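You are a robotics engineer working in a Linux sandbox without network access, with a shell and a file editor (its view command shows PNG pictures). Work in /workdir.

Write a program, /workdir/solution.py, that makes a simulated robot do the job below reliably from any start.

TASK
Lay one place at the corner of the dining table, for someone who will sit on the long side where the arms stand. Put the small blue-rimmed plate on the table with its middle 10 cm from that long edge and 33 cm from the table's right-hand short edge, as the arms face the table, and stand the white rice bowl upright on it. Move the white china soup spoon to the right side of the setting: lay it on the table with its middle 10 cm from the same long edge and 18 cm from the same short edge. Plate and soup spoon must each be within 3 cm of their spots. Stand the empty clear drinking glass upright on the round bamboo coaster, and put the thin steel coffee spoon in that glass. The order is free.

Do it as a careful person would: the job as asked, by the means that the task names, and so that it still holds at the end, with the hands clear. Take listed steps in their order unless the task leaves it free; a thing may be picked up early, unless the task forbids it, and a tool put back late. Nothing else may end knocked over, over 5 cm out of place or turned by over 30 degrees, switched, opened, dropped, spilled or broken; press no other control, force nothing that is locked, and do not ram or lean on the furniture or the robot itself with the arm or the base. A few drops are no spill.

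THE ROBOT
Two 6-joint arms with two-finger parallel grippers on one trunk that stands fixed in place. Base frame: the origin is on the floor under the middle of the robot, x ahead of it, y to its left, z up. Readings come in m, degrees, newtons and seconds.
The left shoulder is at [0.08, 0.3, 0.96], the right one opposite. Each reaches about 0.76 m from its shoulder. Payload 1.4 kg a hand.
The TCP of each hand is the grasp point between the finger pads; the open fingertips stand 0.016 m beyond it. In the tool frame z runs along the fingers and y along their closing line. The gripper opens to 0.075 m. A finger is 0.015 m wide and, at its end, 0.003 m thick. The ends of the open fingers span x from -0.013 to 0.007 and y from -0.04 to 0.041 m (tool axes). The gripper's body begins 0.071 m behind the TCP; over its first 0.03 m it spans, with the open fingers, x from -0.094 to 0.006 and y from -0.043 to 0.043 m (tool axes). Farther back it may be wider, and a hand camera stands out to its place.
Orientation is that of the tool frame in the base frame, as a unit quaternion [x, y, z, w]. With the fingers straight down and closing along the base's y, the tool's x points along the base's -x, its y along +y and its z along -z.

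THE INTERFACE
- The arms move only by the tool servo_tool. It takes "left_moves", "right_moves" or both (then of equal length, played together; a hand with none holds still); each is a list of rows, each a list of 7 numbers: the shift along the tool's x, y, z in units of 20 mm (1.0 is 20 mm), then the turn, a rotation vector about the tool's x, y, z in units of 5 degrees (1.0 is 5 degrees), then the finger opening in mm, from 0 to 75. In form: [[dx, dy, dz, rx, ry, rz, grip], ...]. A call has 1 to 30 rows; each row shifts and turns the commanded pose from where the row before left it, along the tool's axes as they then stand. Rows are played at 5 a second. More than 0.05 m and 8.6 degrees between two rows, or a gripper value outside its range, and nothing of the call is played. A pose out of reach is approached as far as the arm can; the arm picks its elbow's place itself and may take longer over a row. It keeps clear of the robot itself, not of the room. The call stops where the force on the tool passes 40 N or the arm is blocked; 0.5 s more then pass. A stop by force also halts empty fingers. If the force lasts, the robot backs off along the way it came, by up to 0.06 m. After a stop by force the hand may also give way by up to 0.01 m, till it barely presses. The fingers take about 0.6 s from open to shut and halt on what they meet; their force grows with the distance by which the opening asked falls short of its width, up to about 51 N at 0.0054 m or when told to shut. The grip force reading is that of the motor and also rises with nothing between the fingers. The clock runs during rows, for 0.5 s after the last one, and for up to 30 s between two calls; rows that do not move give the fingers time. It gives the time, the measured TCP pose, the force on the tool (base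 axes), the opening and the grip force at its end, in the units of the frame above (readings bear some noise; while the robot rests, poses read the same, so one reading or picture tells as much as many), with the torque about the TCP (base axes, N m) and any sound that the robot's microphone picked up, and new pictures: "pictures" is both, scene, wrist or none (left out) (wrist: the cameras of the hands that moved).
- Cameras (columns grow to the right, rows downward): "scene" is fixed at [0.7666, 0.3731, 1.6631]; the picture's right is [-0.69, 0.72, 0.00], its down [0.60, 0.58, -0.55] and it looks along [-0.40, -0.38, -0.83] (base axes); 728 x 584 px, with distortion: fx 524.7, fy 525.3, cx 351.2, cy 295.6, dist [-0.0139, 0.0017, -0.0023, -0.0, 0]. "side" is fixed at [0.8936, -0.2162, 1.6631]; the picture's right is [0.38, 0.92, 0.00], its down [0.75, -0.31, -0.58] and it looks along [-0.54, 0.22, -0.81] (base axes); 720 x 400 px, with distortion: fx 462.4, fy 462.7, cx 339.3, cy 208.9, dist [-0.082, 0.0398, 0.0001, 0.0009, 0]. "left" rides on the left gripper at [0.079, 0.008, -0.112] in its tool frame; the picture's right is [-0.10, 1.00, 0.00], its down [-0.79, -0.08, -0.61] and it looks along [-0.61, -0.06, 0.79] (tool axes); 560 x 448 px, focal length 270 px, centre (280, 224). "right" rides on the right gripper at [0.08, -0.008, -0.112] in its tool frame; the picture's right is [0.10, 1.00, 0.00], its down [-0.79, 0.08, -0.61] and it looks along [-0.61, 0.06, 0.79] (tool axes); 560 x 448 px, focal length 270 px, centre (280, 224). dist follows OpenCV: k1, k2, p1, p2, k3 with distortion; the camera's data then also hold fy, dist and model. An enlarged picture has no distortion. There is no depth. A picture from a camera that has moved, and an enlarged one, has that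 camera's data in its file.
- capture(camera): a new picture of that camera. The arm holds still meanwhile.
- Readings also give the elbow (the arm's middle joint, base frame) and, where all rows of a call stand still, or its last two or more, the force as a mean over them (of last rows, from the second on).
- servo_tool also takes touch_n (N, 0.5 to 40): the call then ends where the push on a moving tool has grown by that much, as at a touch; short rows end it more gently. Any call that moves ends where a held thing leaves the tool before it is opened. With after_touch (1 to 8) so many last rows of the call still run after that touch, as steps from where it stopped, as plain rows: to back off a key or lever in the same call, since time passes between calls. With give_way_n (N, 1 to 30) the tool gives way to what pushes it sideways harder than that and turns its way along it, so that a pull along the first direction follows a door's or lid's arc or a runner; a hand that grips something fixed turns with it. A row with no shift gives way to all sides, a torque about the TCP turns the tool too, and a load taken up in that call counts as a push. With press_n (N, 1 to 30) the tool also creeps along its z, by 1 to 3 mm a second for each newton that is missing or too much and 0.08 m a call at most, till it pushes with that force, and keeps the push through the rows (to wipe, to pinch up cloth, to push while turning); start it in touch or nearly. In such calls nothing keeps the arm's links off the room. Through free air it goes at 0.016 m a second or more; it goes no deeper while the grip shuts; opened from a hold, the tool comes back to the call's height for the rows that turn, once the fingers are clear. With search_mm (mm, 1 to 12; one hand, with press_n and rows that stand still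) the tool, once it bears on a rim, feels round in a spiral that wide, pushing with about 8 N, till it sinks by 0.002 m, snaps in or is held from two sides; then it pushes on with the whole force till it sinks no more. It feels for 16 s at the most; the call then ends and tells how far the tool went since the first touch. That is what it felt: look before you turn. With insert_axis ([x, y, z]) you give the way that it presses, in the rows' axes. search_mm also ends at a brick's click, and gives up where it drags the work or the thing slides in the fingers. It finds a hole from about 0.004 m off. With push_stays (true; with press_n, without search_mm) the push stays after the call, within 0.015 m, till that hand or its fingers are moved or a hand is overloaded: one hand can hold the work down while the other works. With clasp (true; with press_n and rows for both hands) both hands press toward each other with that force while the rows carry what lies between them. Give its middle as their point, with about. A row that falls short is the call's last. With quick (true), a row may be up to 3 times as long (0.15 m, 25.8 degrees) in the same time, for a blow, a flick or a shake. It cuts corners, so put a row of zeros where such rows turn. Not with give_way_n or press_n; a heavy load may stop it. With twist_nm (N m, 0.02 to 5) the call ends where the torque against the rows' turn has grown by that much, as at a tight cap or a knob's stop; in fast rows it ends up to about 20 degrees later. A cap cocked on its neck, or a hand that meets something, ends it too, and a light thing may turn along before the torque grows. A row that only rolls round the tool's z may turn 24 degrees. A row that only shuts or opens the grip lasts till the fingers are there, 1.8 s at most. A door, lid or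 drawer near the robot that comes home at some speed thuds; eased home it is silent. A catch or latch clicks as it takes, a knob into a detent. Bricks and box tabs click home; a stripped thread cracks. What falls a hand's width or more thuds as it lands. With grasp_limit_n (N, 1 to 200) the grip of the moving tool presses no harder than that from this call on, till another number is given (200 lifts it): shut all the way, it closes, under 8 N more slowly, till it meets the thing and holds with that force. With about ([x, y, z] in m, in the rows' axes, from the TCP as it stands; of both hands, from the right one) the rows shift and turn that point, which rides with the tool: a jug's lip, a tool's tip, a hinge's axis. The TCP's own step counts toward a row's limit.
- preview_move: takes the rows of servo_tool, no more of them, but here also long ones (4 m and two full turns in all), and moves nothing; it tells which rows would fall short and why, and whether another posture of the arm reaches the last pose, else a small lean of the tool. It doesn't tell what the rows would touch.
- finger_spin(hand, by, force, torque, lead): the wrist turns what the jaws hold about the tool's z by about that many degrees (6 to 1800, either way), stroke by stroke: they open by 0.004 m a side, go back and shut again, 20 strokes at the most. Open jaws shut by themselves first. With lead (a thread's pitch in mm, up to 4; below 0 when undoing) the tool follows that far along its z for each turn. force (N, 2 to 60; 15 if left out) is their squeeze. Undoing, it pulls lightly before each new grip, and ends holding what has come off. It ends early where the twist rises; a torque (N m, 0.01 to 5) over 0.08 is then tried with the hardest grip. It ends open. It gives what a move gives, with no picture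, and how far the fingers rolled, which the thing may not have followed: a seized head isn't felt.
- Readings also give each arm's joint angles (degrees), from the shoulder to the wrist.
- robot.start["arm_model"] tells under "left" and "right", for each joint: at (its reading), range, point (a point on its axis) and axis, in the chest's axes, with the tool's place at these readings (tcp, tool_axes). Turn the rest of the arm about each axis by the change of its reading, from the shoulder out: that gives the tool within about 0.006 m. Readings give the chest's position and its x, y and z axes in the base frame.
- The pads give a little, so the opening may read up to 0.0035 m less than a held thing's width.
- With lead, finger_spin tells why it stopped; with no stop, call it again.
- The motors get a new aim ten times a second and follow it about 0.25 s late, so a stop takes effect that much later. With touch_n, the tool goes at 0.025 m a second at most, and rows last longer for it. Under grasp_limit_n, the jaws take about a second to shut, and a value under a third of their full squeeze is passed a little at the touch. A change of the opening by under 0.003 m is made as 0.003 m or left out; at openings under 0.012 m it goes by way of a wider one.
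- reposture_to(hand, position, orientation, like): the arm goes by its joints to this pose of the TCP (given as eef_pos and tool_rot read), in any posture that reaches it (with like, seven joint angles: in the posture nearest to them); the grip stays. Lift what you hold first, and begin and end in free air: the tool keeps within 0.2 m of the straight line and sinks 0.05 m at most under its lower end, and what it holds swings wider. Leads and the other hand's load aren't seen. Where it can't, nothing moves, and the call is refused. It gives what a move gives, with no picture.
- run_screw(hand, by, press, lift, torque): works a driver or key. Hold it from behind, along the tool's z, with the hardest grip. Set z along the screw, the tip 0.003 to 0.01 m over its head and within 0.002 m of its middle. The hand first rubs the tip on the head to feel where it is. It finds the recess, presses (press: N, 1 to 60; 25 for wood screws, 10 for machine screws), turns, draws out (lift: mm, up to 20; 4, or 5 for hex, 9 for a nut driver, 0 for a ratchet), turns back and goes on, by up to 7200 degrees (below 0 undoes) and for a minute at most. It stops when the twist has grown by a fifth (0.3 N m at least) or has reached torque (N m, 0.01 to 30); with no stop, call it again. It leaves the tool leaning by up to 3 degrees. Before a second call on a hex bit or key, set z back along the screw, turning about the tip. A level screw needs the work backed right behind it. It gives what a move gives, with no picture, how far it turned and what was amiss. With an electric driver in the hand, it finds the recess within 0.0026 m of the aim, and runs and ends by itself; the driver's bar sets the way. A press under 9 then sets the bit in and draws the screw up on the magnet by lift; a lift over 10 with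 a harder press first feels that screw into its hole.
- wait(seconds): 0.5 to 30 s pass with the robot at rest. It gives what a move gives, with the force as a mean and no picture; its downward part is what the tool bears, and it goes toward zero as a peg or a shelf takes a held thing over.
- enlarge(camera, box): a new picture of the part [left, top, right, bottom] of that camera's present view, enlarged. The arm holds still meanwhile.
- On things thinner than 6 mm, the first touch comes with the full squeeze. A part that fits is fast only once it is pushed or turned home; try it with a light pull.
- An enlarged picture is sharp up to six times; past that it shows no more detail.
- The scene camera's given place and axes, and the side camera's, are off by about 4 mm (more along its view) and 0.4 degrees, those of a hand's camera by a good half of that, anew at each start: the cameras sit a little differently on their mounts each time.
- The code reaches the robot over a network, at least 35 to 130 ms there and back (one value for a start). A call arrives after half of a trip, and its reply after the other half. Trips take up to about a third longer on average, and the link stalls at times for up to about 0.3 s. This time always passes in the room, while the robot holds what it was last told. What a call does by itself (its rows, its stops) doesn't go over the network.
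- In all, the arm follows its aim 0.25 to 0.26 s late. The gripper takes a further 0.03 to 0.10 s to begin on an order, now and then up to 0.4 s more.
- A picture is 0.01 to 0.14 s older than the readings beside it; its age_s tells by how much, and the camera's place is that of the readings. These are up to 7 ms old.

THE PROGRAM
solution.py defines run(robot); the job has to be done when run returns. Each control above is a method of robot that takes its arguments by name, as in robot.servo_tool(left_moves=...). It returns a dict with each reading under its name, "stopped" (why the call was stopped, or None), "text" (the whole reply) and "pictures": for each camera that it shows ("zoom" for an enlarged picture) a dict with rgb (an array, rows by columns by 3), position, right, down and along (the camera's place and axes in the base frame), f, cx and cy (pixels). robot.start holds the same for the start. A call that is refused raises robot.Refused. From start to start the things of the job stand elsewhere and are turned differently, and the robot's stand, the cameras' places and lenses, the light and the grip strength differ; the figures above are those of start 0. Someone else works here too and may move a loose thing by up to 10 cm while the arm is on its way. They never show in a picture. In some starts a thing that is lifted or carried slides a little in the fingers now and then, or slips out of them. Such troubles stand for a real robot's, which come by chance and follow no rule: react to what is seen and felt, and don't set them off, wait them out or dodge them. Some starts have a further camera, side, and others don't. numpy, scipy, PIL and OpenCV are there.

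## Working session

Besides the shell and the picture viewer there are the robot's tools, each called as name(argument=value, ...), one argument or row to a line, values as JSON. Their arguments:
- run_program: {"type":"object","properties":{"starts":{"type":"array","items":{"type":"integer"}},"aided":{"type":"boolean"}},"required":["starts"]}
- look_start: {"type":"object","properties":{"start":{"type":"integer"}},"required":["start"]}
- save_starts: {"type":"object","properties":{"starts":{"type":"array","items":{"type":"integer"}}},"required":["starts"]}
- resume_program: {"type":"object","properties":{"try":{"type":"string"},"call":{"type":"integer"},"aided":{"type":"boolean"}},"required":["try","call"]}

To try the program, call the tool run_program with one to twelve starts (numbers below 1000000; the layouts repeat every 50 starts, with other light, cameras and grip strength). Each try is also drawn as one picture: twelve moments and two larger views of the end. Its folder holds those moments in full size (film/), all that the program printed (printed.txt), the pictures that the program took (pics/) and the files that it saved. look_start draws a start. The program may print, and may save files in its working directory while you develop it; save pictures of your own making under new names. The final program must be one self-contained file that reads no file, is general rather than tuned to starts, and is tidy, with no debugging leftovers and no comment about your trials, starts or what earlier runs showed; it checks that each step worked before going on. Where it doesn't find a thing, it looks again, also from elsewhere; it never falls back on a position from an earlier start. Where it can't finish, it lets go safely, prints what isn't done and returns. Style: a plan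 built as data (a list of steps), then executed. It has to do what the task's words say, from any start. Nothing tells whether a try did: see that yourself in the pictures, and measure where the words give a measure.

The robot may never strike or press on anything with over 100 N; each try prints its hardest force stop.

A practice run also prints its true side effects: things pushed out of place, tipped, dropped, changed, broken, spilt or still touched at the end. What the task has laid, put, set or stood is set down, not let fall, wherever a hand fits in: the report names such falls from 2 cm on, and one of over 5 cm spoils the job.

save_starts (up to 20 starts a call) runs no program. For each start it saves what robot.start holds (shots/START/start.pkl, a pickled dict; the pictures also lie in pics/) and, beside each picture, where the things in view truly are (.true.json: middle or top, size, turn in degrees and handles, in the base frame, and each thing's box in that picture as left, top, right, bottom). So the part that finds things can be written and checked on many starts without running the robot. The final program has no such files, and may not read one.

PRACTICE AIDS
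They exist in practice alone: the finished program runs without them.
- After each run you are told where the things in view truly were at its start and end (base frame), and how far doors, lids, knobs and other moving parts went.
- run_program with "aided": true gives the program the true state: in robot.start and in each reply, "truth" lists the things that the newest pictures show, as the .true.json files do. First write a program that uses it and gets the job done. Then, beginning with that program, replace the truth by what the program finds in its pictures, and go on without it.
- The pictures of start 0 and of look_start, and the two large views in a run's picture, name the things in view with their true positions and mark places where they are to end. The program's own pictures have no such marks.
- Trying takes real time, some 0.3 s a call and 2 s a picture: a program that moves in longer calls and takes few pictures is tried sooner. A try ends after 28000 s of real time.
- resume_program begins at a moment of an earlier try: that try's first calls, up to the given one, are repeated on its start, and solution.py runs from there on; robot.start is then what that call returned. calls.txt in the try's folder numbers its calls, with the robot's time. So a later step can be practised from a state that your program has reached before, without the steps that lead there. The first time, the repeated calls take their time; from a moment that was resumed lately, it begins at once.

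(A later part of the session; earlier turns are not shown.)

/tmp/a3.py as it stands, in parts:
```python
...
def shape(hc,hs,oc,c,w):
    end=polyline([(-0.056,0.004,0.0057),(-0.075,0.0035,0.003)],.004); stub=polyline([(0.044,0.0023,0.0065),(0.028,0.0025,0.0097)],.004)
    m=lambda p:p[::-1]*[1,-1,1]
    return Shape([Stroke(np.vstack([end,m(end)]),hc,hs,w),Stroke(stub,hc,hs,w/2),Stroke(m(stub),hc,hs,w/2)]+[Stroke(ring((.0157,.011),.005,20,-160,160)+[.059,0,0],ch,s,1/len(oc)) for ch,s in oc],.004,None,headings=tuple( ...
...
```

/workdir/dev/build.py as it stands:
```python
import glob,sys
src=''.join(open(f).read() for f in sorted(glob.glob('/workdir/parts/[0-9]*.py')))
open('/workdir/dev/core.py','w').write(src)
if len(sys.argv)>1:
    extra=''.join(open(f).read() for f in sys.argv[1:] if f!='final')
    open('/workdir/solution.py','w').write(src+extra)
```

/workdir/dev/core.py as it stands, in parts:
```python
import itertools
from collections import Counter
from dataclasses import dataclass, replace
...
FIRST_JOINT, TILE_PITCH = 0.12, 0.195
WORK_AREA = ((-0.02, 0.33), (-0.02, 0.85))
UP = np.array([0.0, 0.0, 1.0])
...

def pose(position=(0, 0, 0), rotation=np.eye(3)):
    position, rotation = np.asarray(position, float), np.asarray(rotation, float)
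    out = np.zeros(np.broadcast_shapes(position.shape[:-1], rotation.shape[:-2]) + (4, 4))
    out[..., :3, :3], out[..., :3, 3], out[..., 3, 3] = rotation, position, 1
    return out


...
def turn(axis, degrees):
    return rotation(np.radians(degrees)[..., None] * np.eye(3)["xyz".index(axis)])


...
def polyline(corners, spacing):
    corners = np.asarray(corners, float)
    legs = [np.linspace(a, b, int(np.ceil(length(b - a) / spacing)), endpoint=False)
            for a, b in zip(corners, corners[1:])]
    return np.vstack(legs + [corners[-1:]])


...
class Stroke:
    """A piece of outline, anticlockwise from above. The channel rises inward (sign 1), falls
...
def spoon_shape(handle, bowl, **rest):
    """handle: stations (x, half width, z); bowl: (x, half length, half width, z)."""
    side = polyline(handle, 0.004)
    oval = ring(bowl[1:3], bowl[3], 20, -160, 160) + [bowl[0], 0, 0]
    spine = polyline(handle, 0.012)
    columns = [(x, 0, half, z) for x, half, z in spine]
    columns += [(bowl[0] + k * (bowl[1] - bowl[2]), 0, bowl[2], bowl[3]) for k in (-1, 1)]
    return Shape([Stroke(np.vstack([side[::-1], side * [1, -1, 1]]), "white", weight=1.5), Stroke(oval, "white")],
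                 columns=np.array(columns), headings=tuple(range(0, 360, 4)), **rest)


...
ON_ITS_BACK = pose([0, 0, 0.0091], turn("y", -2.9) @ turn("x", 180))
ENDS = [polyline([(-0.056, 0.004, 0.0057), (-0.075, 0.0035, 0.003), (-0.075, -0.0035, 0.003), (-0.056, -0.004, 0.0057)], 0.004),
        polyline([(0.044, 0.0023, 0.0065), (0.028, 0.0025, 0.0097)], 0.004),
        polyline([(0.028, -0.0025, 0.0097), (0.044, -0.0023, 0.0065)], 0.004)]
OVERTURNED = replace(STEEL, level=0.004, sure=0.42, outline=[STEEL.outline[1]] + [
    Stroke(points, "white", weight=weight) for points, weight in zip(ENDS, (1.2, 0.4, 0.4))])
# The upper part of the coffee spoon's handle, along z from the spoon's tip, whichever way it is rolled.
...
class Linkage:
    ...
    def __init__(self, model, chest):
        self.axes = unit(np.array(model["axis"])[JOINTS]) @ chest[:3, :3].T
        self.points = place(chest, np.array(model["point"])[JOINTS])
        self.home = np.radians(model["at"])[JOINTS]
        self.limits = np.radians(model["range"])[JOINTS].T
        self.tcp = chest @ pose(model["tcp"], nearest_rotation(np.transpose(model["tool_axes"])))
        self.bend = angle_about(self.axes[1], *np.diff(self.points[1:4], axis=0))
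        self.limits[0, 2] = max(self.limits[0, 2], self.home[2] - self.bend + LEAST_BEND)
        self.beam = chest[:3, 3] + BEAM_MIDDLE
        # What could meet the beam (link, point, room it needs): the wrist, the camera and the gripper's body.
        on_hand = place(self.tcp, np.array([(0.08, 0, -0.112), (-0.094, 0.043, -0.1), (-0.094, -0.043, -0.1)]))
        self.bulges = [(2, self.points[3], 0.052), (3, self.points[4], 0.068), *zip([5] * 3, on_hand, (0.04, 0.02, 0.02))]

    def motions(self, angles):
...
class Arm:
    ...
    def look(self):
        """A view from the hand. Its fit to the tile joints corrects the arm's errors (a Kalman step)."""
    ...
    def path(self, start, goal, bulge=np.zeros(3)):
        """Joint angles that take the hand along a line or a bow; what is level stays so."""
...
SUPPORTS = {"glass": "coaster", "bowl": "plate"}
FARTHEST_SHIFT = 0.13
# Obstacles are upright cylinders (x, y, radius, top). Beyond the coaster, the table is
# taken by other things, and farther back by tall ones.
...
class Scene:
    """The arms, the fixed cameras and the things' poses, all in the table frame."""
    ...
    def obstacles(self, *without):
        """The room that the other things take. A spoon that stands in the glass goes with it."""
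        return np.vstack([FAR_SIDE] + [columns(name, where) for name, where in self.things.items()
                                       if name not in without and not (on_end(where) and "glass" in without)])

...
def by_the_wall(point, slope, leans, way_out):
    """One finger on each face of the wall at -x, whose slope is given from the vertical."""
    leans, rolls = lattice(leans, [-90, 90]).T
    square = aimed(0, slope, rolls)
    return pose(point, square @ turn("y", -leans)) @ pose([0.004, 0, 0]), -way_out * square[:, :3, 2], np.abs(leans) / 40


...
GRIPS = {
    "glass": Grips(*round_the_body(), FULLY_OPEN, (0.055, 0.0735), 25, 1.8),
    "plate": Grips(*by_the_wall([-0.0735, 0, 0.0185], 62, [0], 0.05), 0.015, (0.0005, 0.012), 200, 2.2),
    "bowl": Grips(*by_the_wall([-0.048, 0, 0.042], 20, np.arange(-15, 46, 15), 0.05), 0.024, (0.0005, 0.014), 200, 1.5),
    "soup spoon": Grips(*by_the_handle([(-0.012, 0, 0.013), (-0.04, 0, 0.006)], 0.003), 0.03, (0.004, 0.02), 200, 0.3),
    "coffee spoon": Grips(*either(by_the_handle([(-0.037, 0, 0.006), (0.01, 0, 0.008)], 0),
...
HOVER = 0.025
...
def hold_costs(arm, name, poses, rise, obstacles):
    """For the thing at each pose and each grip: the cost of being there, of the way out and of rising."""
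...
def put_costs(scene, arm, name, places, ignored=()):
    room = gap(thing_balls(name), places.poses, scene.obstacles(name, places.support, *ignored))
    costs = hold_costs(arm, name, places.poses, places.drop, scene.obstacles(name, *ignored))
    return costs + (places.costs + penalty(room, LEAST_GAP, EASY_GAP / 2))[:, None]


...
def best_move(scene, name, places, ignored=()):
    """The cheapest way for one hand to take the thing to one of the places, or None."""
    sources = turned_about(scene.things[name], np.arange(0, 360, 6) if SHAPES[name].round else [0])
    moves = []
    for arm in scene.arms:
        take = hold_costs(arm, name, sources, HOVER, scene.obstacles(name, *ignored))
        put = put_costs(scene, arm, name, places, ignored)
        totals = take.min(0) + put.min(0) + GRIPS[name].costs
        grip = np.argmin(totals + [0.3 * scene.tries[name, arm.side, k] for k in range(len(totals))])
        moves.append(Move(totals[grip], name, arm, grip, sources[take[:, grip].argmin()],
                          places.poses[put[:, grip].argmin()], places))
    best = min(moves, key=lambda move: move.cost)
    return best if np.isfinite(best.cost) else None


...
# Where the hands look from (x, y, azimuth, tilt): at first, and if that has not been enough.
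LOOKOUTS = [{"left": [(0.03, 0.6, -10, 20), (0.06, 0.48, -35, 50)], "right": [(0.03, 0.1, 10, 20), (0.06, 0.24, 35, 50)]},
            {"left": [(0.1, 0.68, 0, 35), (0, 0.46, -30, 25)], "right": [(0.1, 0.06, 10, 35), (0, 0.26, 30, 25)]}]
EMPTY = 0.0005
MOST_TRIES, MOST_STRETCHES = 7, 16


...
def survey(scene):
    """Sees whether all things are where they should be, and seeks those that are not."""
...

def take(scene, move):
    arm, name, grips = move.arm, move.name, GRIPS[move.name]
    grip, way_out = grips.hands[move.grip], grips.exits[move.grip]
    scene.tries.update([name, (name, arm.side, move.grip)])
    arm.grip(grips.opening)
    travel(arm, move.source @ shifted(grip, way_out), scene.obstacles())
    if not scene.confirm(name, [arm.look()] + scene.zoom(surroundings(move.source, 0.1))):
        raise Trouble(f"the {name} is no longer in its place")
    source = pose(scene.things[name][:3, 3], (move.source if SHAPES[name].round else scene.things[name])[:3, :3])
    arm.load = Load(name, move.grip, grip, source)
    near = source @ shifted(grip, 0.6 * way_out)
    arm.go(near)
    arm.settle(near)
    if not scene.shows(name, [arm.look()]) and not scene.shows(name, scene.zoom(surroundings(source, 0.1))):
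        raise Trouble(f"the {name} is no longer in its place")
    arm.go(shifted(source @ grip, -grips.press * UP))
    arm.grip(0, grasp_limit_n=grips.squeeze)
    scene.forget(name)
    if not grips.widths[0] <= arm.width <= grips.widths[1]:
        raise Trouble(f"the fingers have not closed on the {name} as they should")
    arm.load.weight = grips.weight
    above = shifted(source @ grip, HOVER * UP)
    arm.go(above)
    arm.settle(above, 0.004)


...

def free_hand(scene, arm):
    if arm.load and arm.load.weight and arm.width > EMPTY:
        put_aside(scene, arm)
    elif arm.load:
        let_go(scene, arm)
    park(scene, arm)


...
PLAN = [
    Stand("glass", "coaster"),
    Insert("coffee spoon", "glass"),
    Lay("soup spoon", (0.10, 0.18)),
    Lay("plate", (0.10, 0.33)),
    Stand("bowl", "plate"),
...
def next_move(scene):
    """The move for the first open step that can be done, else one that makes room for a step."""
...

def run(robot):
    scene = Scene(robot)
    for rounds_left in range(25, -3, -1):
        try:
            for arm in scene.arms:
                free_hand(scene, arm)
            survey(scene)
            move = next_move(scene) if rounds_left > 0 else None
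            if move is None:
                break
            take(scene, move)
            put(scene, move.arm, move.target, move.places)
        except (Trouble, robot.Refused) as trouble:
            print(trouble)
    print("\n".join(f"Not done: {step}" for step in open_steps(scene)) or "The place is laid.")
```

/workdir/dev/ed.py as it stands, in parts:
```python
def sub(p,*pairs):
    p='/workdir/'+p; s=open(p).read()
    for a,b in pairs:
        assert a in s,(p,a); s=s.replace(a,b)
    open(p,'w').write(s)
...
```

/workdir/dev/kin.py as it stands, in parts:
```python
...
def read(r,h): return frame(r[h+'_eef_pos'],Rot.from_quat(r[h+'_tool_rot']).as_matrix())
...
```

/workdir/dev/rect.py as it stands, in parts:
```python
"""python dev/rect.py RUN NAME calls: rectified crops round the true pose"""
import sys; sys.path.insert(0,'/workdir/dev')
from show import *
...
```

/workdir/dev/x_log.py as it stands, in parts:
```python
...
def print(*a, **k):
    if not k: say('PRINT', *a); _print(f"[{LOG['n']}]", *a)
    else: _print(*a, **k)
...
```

```bash
cd /workdir && cat > /tmp/l.py <<'EOF'
import glob,re
for f in sorted(glob.glob('/workdir/runs/0[0-9][0-9]_*/log.txt')):
    if any(k in f for k in('022','023','024','025','026','027','028')): continue
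    L=open(f).read().split('\n')
    for i,l in enumerate(L):
        if 'PRINT' in l and 'left the tool' in l:
            plan=[p for p in L[:i] if 'PLAN' in p][-1]; name=' '.join(plan.split('PLAN')[1].split()[:2])
            src=[p for p in L[:i] if 'confirm take' in p][-1]
            nxt=[p for p in L[i:] if 'find '+name in p and 'None' not in p]
            c=lambda s:re.sub(' +',' ',s.split('true@')[-1].split(' ',1)[-1])
            print(f.split('/')[-2],name,'RELAY' if 'RELAY' in plan else '','from',c(src)[:28],'-> ',c(nxt[0]) if nxt else None)
EOF
python /tmp/l.py
```

```text
009_start7 soup spoon  from [ 48. 551. 9.] yaw 90.0 tilt ->  [ 51. 539. 9.] yaw 89.0 tilt 0 foot 0
010_start19 soup spoon  from [ 88. 461. 9.] yaw 90.0 tilt ->  [ 88. 454. 9.] yaw 90.0 tilt 0 foot 0
019_start7 soup spoon  from [ 48. 551. 9.] yaw 90.0 tilt ->  [ 47. 546. 9.] yaw 90.0 tilt 0 foot 0
020_start39 coffee spoon  from [ 19. 304. 5.] yaw -84.0 til ->  [ 50. 283. 5.] yaw -95.0 tilt 0 foot 0
021_start12001 coffee spoon  from [109. 339. 5.] yaw 136.0 til ->  None
021_start4009 coffee spoon  from [113. 331. 5.] yaw 93.0 tilt ->  [113. 328. 5.] yaw 91.0 tilt 0 foot 0
034_start3010 coffee spoon RELAY from [ 70. 225. 5.] yaw 2.0 tilt  ->  [ 69. 225. 5.] yaw 2.0 tilt 0 foot 0
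035_start3007 coffee spoon  from [ 97. 187. 5.] yaw -178.0 ti ->  [ 92. 225. 5.] yaw -175.0 tilt 0 foot 0
035_start3011 soup spoon  from [ 86. 589. 9.] yaw 74.0 tilt ->  [ 64. 513. 9.] yaw 55.0 tilt 0 foot 0
035_start3013 soup spoon  from [ 60. 536. 9.] yaw 90.0 tilt ->  [ 65. 467. 9.] yaw 73.0 tilt 0 foot 0
035_start3017 coffee spoon  from [ 44. 262. 5.] yaw -119.0 ti ->  [ 43. 262. 5.] yaw -119.0 tilt 0 foot 0
035_start3017 soup spoon  from [ 38. 504. 9.] yaw 90.0 tilt ->  [ 38. 499. 9.] yaw 90.0 tilt 0 foot 0
```

```bash
cd /workdir && python dev/build.py && python - <<'EOF'
import ast,re,collections
src=open('dev/core.py').read(); t=ast.parse(src)
used=collections.Counter()
for n in ast.walk(t):
    if isinstance(n,ast.Name) and isinstance(n.ctx,ast.Load): used[n.id]+=1
    if isinstance(n,ast.Attribute) and isinstance(n.ctx,ast.Load): used[n.attr]+=1
defs=[]
for n in ast.walk(t):
    if isinstance(n,(ast.FunctionDef,ast.ClassDef)): defs.append(n.name)
    if isinstance(n,ast.Name) and isinstance(n.ctx,ast.Store): defs.append(n.id)
    if isinstance(n,ast.Attribute) and isinstance(n.ctx,ast.Store): defs.append(n.attr)
    if isinstance(n,(ast.Import,ast.ImportFrom)): defs+=[a.asname or a.name for a in n.names]
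print('unused',sorted({d for d in defs if not used[d]}))
top={n.name for n in t.body if isinstance(n,(ast.FunctionDef,ast.ClassDef))}
for f in ast.walk(t):
    if isinstance(f,ast.FunctionDef):
        names={n.id for n in ast.walk(f) if isinstance(n,ast.Name) and isinstance(n.ctx,ast.Load)}
        loc={a.arg for a in f.args.args}|{n.id for n in ast.walk(f) if isinstance(n,ast.Name) and isinstance(n.ctx,ast.Store)}
        if loc-names-{'self','_'}: print('unused local',f.name,loc-names-{'self','_'})
        if loc&top: print('shadows',f.name,loc&top)
for i,l in enumerate(src.split('\n')):
    if len(l)>120: print(i+1,len(l),l[:70])
EOF
```

```text
unused ['_', '__init__', '__str__', 'run']
shadows pose {'rotation'}
shadows spoon_shape {'columns'}
shadows best_move {'put', 'take'}
unused local places {'scene'}
363 128 ENDS = [polyline([(-0.056, 0.004, 0.0057), (-0.075, 0.0035, 0.003), (-
500 121     poses = glass @ pose(rotation=turn("z", rims)) @ pose(np.outer(tip
542 122         self.bulges = [(2, self.points[3], 0.052), (3, self.points[4],
989 121     return pose(point, square @ turn("y", -leans)) @ pose([0.004, 0, 0
1204 122 LOOKOUTS = [{"left": [(0.03, 0.6, -10, 20), (0.06, 0.48, -35, 50)], "r
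```

```bash
cd /workdir && cat > /tmp/e.py <<'EOF'
import sys; sys.path.insert(0,'/workdir/dev')
from ed import *
sub('parts/1_base.py',('import itertools\n','''"""Lays one place at the corner of the dining table.

PLAN, near the end, lists the steps. Before each move the program surveys the table: it finds the
things by their outlines in the pictures, and takes a step as done only when it sees the result.
It then chooses a hand, a grip and a route for the first open step, watches the load on the way
and sets it down by touch. A thing that slips or is moved is sought again and its step repeated.

Lengths are in metres. Poses are in the table frame: its origin is the near right corner of the
table's top, x runs away from the arms and y to their left. The joints between the table's tiles
tell where each camera, and so each hand, truly is.
"""

import itertools
'''),
('''def pose(position=(0, 0, 0), rotation=np.eye(3)):
    position, rotation = np.asarray(position, float), np.asarray(rotation, float)
    out = np.zeros(np.broadcast_shapes(position.shape[:-1], rotation.shape[:-2]) + (4, 4))
    out[..., :3, :3], out[..., :3, 3], out[..., 3, 3] = rotation, position, 1
''','''def pose(position=(0, 0, 0), axes=np.eye(3)):
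    position, axes = np.asarray(position, float), np.asarray(axes, float)
    out = np.zeros(np.broadcast_shapes(position.shape[:-1], axes.shape[:-2]) + (4, 4))
    out[..., :3, :3], out[..., :3, 3], out[..., 3, 3] = axes, position, 1
'''))
import glob,re
for f in glob.glob('/workdir/parts/*.py'):
    s=open(f).read(); open(f,'w').write(s.replace('pose(rotation=','pose(axes='))
for f in ['dev/show.py']:
    s=open('/workdir/'+f).read(); open('/workdir/'+f,'w').write(s.replace('pose(rotation=','pose(axes='))
sub('parts/3_things.py',('''    columns = [(x, 0, half, z) for x, half, z in spine]
    columns += [(bowl''','''    room = [(x, 0, half, z) for x, half, z in spine]
    room += [(bowl'''),('columns=np.array(columns)','columns=np.array(room)'),
('''ENDS = [polyline([(-0.056, 0.004, 0.0057), (-0.075, 0.0035, 0.003), (-0.075, -0.0035, 0.003), (-0.056, -0.004, 0.0057)], 0.004),
        polyline([(0.044, 0.0023, 0.0065), (0.028, 0.0025, 0.0097)], 0.004),
        polyline([(0.028, -0.0025, 0.0097), (0.044, -0.0023, 0.0065)], 0.004)]
''','''ENDS = [[(-0.056, 0.004, 0.0057), (-0.075, 0.0035, 0.003), (-0.075, -0.0035, 0.003), (-0.056, -0.004, 0.0057)],
        [(0.044, 0.0023, 0.0065), (0.028, 0.0025, 0.0097)], [(0.028, -0.0025, 0.0097), (0.044, -0.0023, 0.0065)]]
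'''),('Stroke(points, "white", weight=weight) for points, weight in zip(ENDS','Stroke(polyline(corners, 0.004), "white", weight=weight) for corners, weight in zip(ENDS'))
sub('parts/4_linkage.py',('''        self.bulges = [(2, self.points[3], 0.052), (3, self.points[4], 0.068), *zip([5] * 3, on_hand, (0.04, 0.02, 0.02))]''',
'''        self.bulges = [(2, self.points[3], 0.052), (3, self.points[4], 0.068),
                       (5, on_hand[0], 0.04), (5, on_hand[1], 0.02), (5, on_hand[2], 0.02)]'''))
sub('parts/8_planner.py',('''    return pose(point, square @ turn("y", -leans)) @ pose([0.004, 0, 0]), -way_out * square[:, :3, 2], np.abs(leans) / 40''',
'''    hands = pose(point, square @ turn("y", -leans)) @ pose([0.004, 0, 0])
    return hands, -way_out * square[:, :3, 2], np.abs(leans) / 40'''),
('''        take = hold_costs(arm, name, sources, HOVER, scene.obstacles(name, *ignored))
        put = put_costs(scene, arm, name, places, ignored)
        totals = take.min(0) + put.min(0) + GRIPS[name].costs''','''        taking = hold_costs(arm, name, sources, HOVER, scene.obstacles(name, *ignored))
        putting = put_costs(scene, arm, name, places, ignored)
        totals = taking.min(0) + putting.min(0) + GRIPS[name].costs'''),('sources[take[:','sources[taking[:'),('places.poses[put[:','places.poses[putting[:'))
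sub('parts/9_job.py',('''LOOKOUTS = [{"left": [(0.03, 0.6, -10, 20), (0.06, 0.48, -35, 50)], "right": [(0.03, 0.1, 10, 20), (0.06, 0.24, 35, 50)]},
            {"left": [(0.1, 0.68, 0, 35), (0, 0.46, -30, 25)], "right": [(0.1, 0.06, 10, 35), (0, 0.26, 30, 25)]}]
EMPTY = 0.0005
MOST_TRIES, MOST_STRETCHES = 7, 16
''','''LOOKOUTS = [
    {"left": [(0.03, 0.6, -10, 20), (0.06, 0.48, -35, 50)], "right": [(0.03, 0.1, 10, 20), (0.06, 0.24, 35, 50)]},
    {"left": [(0.1, 0.68, 0, 35), (0, 0.46, -30, 25)], "right": [(0.1, 0.06, 10, 35), (0, 0.26, 30, 25)]},
]
EMPTY = 0.0005    # the most that the opening reads with nothing between the fingers
MOST_MOVES, MOST_TRIES, MOST_STRETCHES = 25, 7, 16
'''),('''def run(robot):
    scene = Scene(robot)
    for rounds_left in range(25, -3, -1):
        try:
            for arm in scene.arms:
                free_hand(scene, arm)
            survey(scene)
            move = next_move(scene) if rounds_left > 0 else None
''','''def run(robot):
    """Works through the plan. After the last move, three more rounds only free the hands and look."""
    scene = Scene(robot)
    for number in range(MOST_MOVES + 3):
        try:
            for arm in scene.arms:
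                free_hand(scene, arm)
            survey(scene)
            move = next_move(scene) if number < MOST_MOVES else None
'''),('''def take(scene, move):
''','''def take(scene, move):
    """Nears the thing, checking twice that it is still there, grips it and lifts it clear."""
'''),('''def free_hand(scene, arm):
''','''def free_hand(scene, arm):
    """Ends whatever the hand is at, safely, and parks it."""
'''))
sub('parts/7_scene.py',('FARTHEST_SHIFT = 0.13\n','FARTHEST_SHIFT = 0.13    # by which a thing may be moved while a hand is on its way\n'))
sub('parts/1_base.py',('WORK_AREA = ((-0.02, 0.33), (-0.02, 0.85))','WORK_AREA = ((-0.02, 0.33), (-0.02, 0.85))    # the ranges of x and y in which the things are sought'))
EOF
python /tmp/e.py; python dev/build.py dev/x_log.py; awk 'length>120' dev/core.py; grep -n "rotation=" dev/core.py dev/x_*.py dev/rect.py | cut -c1-100; python dev/t_plan.py 0 1 3010; sed -n 1,40p dev/t_stress.py
```

```text
 0 | glass r 0.1 t50 z3 | coffee r 0.7 t10 z22 | soup s r 0.5 t25 z2 h12 | plate l 1.0 t62 z2 | bowl r 1.5 t20 z4  3s
 1 | glass r 0.1 t50 z3 | coffee r 0.3 t5 z22 | soup s r 0.5 t25 z3 h12 | plate l 1.0 t62 z2 | bowl r 1.5 t20 z4  3s
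3010 | glass l 0.1 t50 z3 | coffee r 1.4 t0 z2 | coffee r 0.3 t0 z22 | soup s r 1.1 t40 z3 h12 | plate l 0.9 t62 z3 | bowl r 1.5 t20 z4  11s
"""offline planner stress test on synthetic layouts with a thing moved: python dev/t_stress.py first count [any]"""
import sys; sys.path.insert(0,'/workdir/dev')
from t_plan import *
LAY=[{n:np.r_[np.array(lib.truth(s)[t]['centre'][:2])-lib.corner(s),lib.truth(s)[t]['yaw']] for n,t in N.items()} for s in range(40)]
D0=lib.start(0)
BY=np.array([(.35,.09,.025,.04),(.35,.2,.035,.06),(.325,.34,.028,.046),(.325,.41,.028,.046),(.355,.55,.025,.04)])
def at(v): return pose([v[0],v[1],0],turn('z',v[2]))
def free(things,n,w,g):
    obs=np.vstack([BY]+[columns(m,o) for m,o in things.items() if m!=n and not on_end(o)]); own=columns(n,w)
    return (length(own[:,None,:2]-obs[None,:,:2])-own[:,None,2]-obs[None,:,2]).min()>g and (own[:,:2]-own[:,2:3]*.6).min()>0
def make(seed):
    r=np.random.default_rng(seed); c=np.array([r.choice([.31,.36,.41]),r.choice([-.38,-.33,-.28])])
    sc=Scene.__new__(Scene); sc.robot=types.SimpleNamespace(start=D0); sc.tries=Counter(); sc.things={}
    sc.arms=[Arm(sc.robot,h,pose([*-c,-TABLE_HEIGHT])) for h in('left','right')]
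    for a in sc.arms:
        def follow(path,pace,a=a): a.angles=path[-1]+r.normal(0,.002,6); a.top=max(getattr(a,'top',0),a.hand_at(path)[:,2,3].max())
        a.follow=follow; a.look=lambda:None; a.errors=r.normal(0,1,18)*ERROR_SIZES*.7; a.mount=shifted(a.mount,r.normal(0,.002,3))
    for a in sc.arms: park(sc,a)
    for L in LOOKOUTS:
        for a in sc.arms: look_from_above(sc,a,L[a.side])
    sc.things={'coaster':at([.24,.36,0])}
    for n in('plate','bowl','glass','soup spoon','coffee spoon'):
        while True:
            v=LAY[r.integers(40)][n]+np.r_[r.normal(0,.006,2),r.uniform(-180,180) if n=='coffee spoon' else 0]
            if free(sc.things,n,at(v),.008): sc.things[n]=at(v); break
    return sc,r,c
def shove(sc,r,n):
    for _ in range(200):
        d=r.uniform(.04,.1)*turn('z',r.uniform(0,360))[:,0]; w=shifted(sc.things[n],d)
        if all(free(sc.things,n,shifted(sc.things[n],d*k),.008) for k in(.5,1)): sc.things[n]=w; return f'[{n} ->{w[0,3]*1e3:.0f},{w[1,3]*1e3:.0f}] '
    return ''
def trial(seed,anything=False):
    line='';worst=0; k=0
    try:
        sc,r,c=make(seed); line=f'{c} '; when=r.integers(0,6); first=dict(sc.things)
        for k in range(14):
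            m=next_move(sc)
            if m is None: break
            if k==when:
                loose=[n for n,w in sc.things.items() if w[2,3]<.001 and not on_end(w) and not any(SUPPORTS.get(o)==n and v[2,3]>.001 for o,v in sc.things.items())]
```

```bash
cd /workdir && sed -n 40,70p dev/t_stress.py; (OMP_NUM_THREADS=1 OPENBLAS_NUM_THREADS=1 timeout 540 python dev/t_stress.py 1000 80 > /tmp/s1.txt 2>&1 &  OMP_NUM_THREADS=1 OPENBLAS_NUM_THREADS=1 timeout 540 python dev/t_stress.py 2000 80 > /tmp/s2.txt 2>&1; wait); wc -l /tmp/s1.txt /tmp/s2.txt; cut -c1-260 /tmp/s1.txt /tmp/s2.txt | tail -20
```

```text
                loose=[n for n,w in sc.things.items() if w[2,3]<.001 and not on_end(w) and not any(SUPPORTS.get(o)==n and v[2,3]>.001 for o,v in sc.things.items())]
                line+=shove(sc,r,r.choice(loose) if anything else m.name); continue
            top=sim(sc,m); worst=max(worst,m.cost); line+=f"{m.name[:3]}.{m.arm.side[0]}{m.cost:.1f}z{top*100:.0f} "
    except Trouble as e: return line+f'TROUBLE {e}',9,k
    return (line+' OPEN '+str([s.name for s in open_steps(sc)]),9,k) if open_steps(sc) else (line,worst,k)
if __name__=='__main__':
    W=[]
    for seed in range(int(sys.argv[1]),int(sys.argv[1])+int(sys.argv[2])):
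        line,w,k=trial(seed,len(sys.argv)>3); W.append((w,k))
        if w>4 or k>8 or sys.argv[2]=='1': print(seed,line,flush=True)
    W=np.array(W); print('worst cost pct',np.percentile(W[:,0],[50,90,99]),'rounds',np.bincount(W[:,1].astype(int)))
  1 /tmp/s1.txt
  2 /tmp/s2.txt
  3 total
worst cost pct [1.49 2.69 3.34] rounds [ 0  0  0  0  0  7 51 21  1]
2074 [ 0.31 -0.38] gla.l0.1z3 cof.r2.3z22 [soup spoon ->176,375] sou.r9.8z3 pla.l1.2z3 bow.r1.5z4 
worst cost pct [1.54 3.08 4.81] rounds [ 0  0  0  0  0  7 56 16  1]
```

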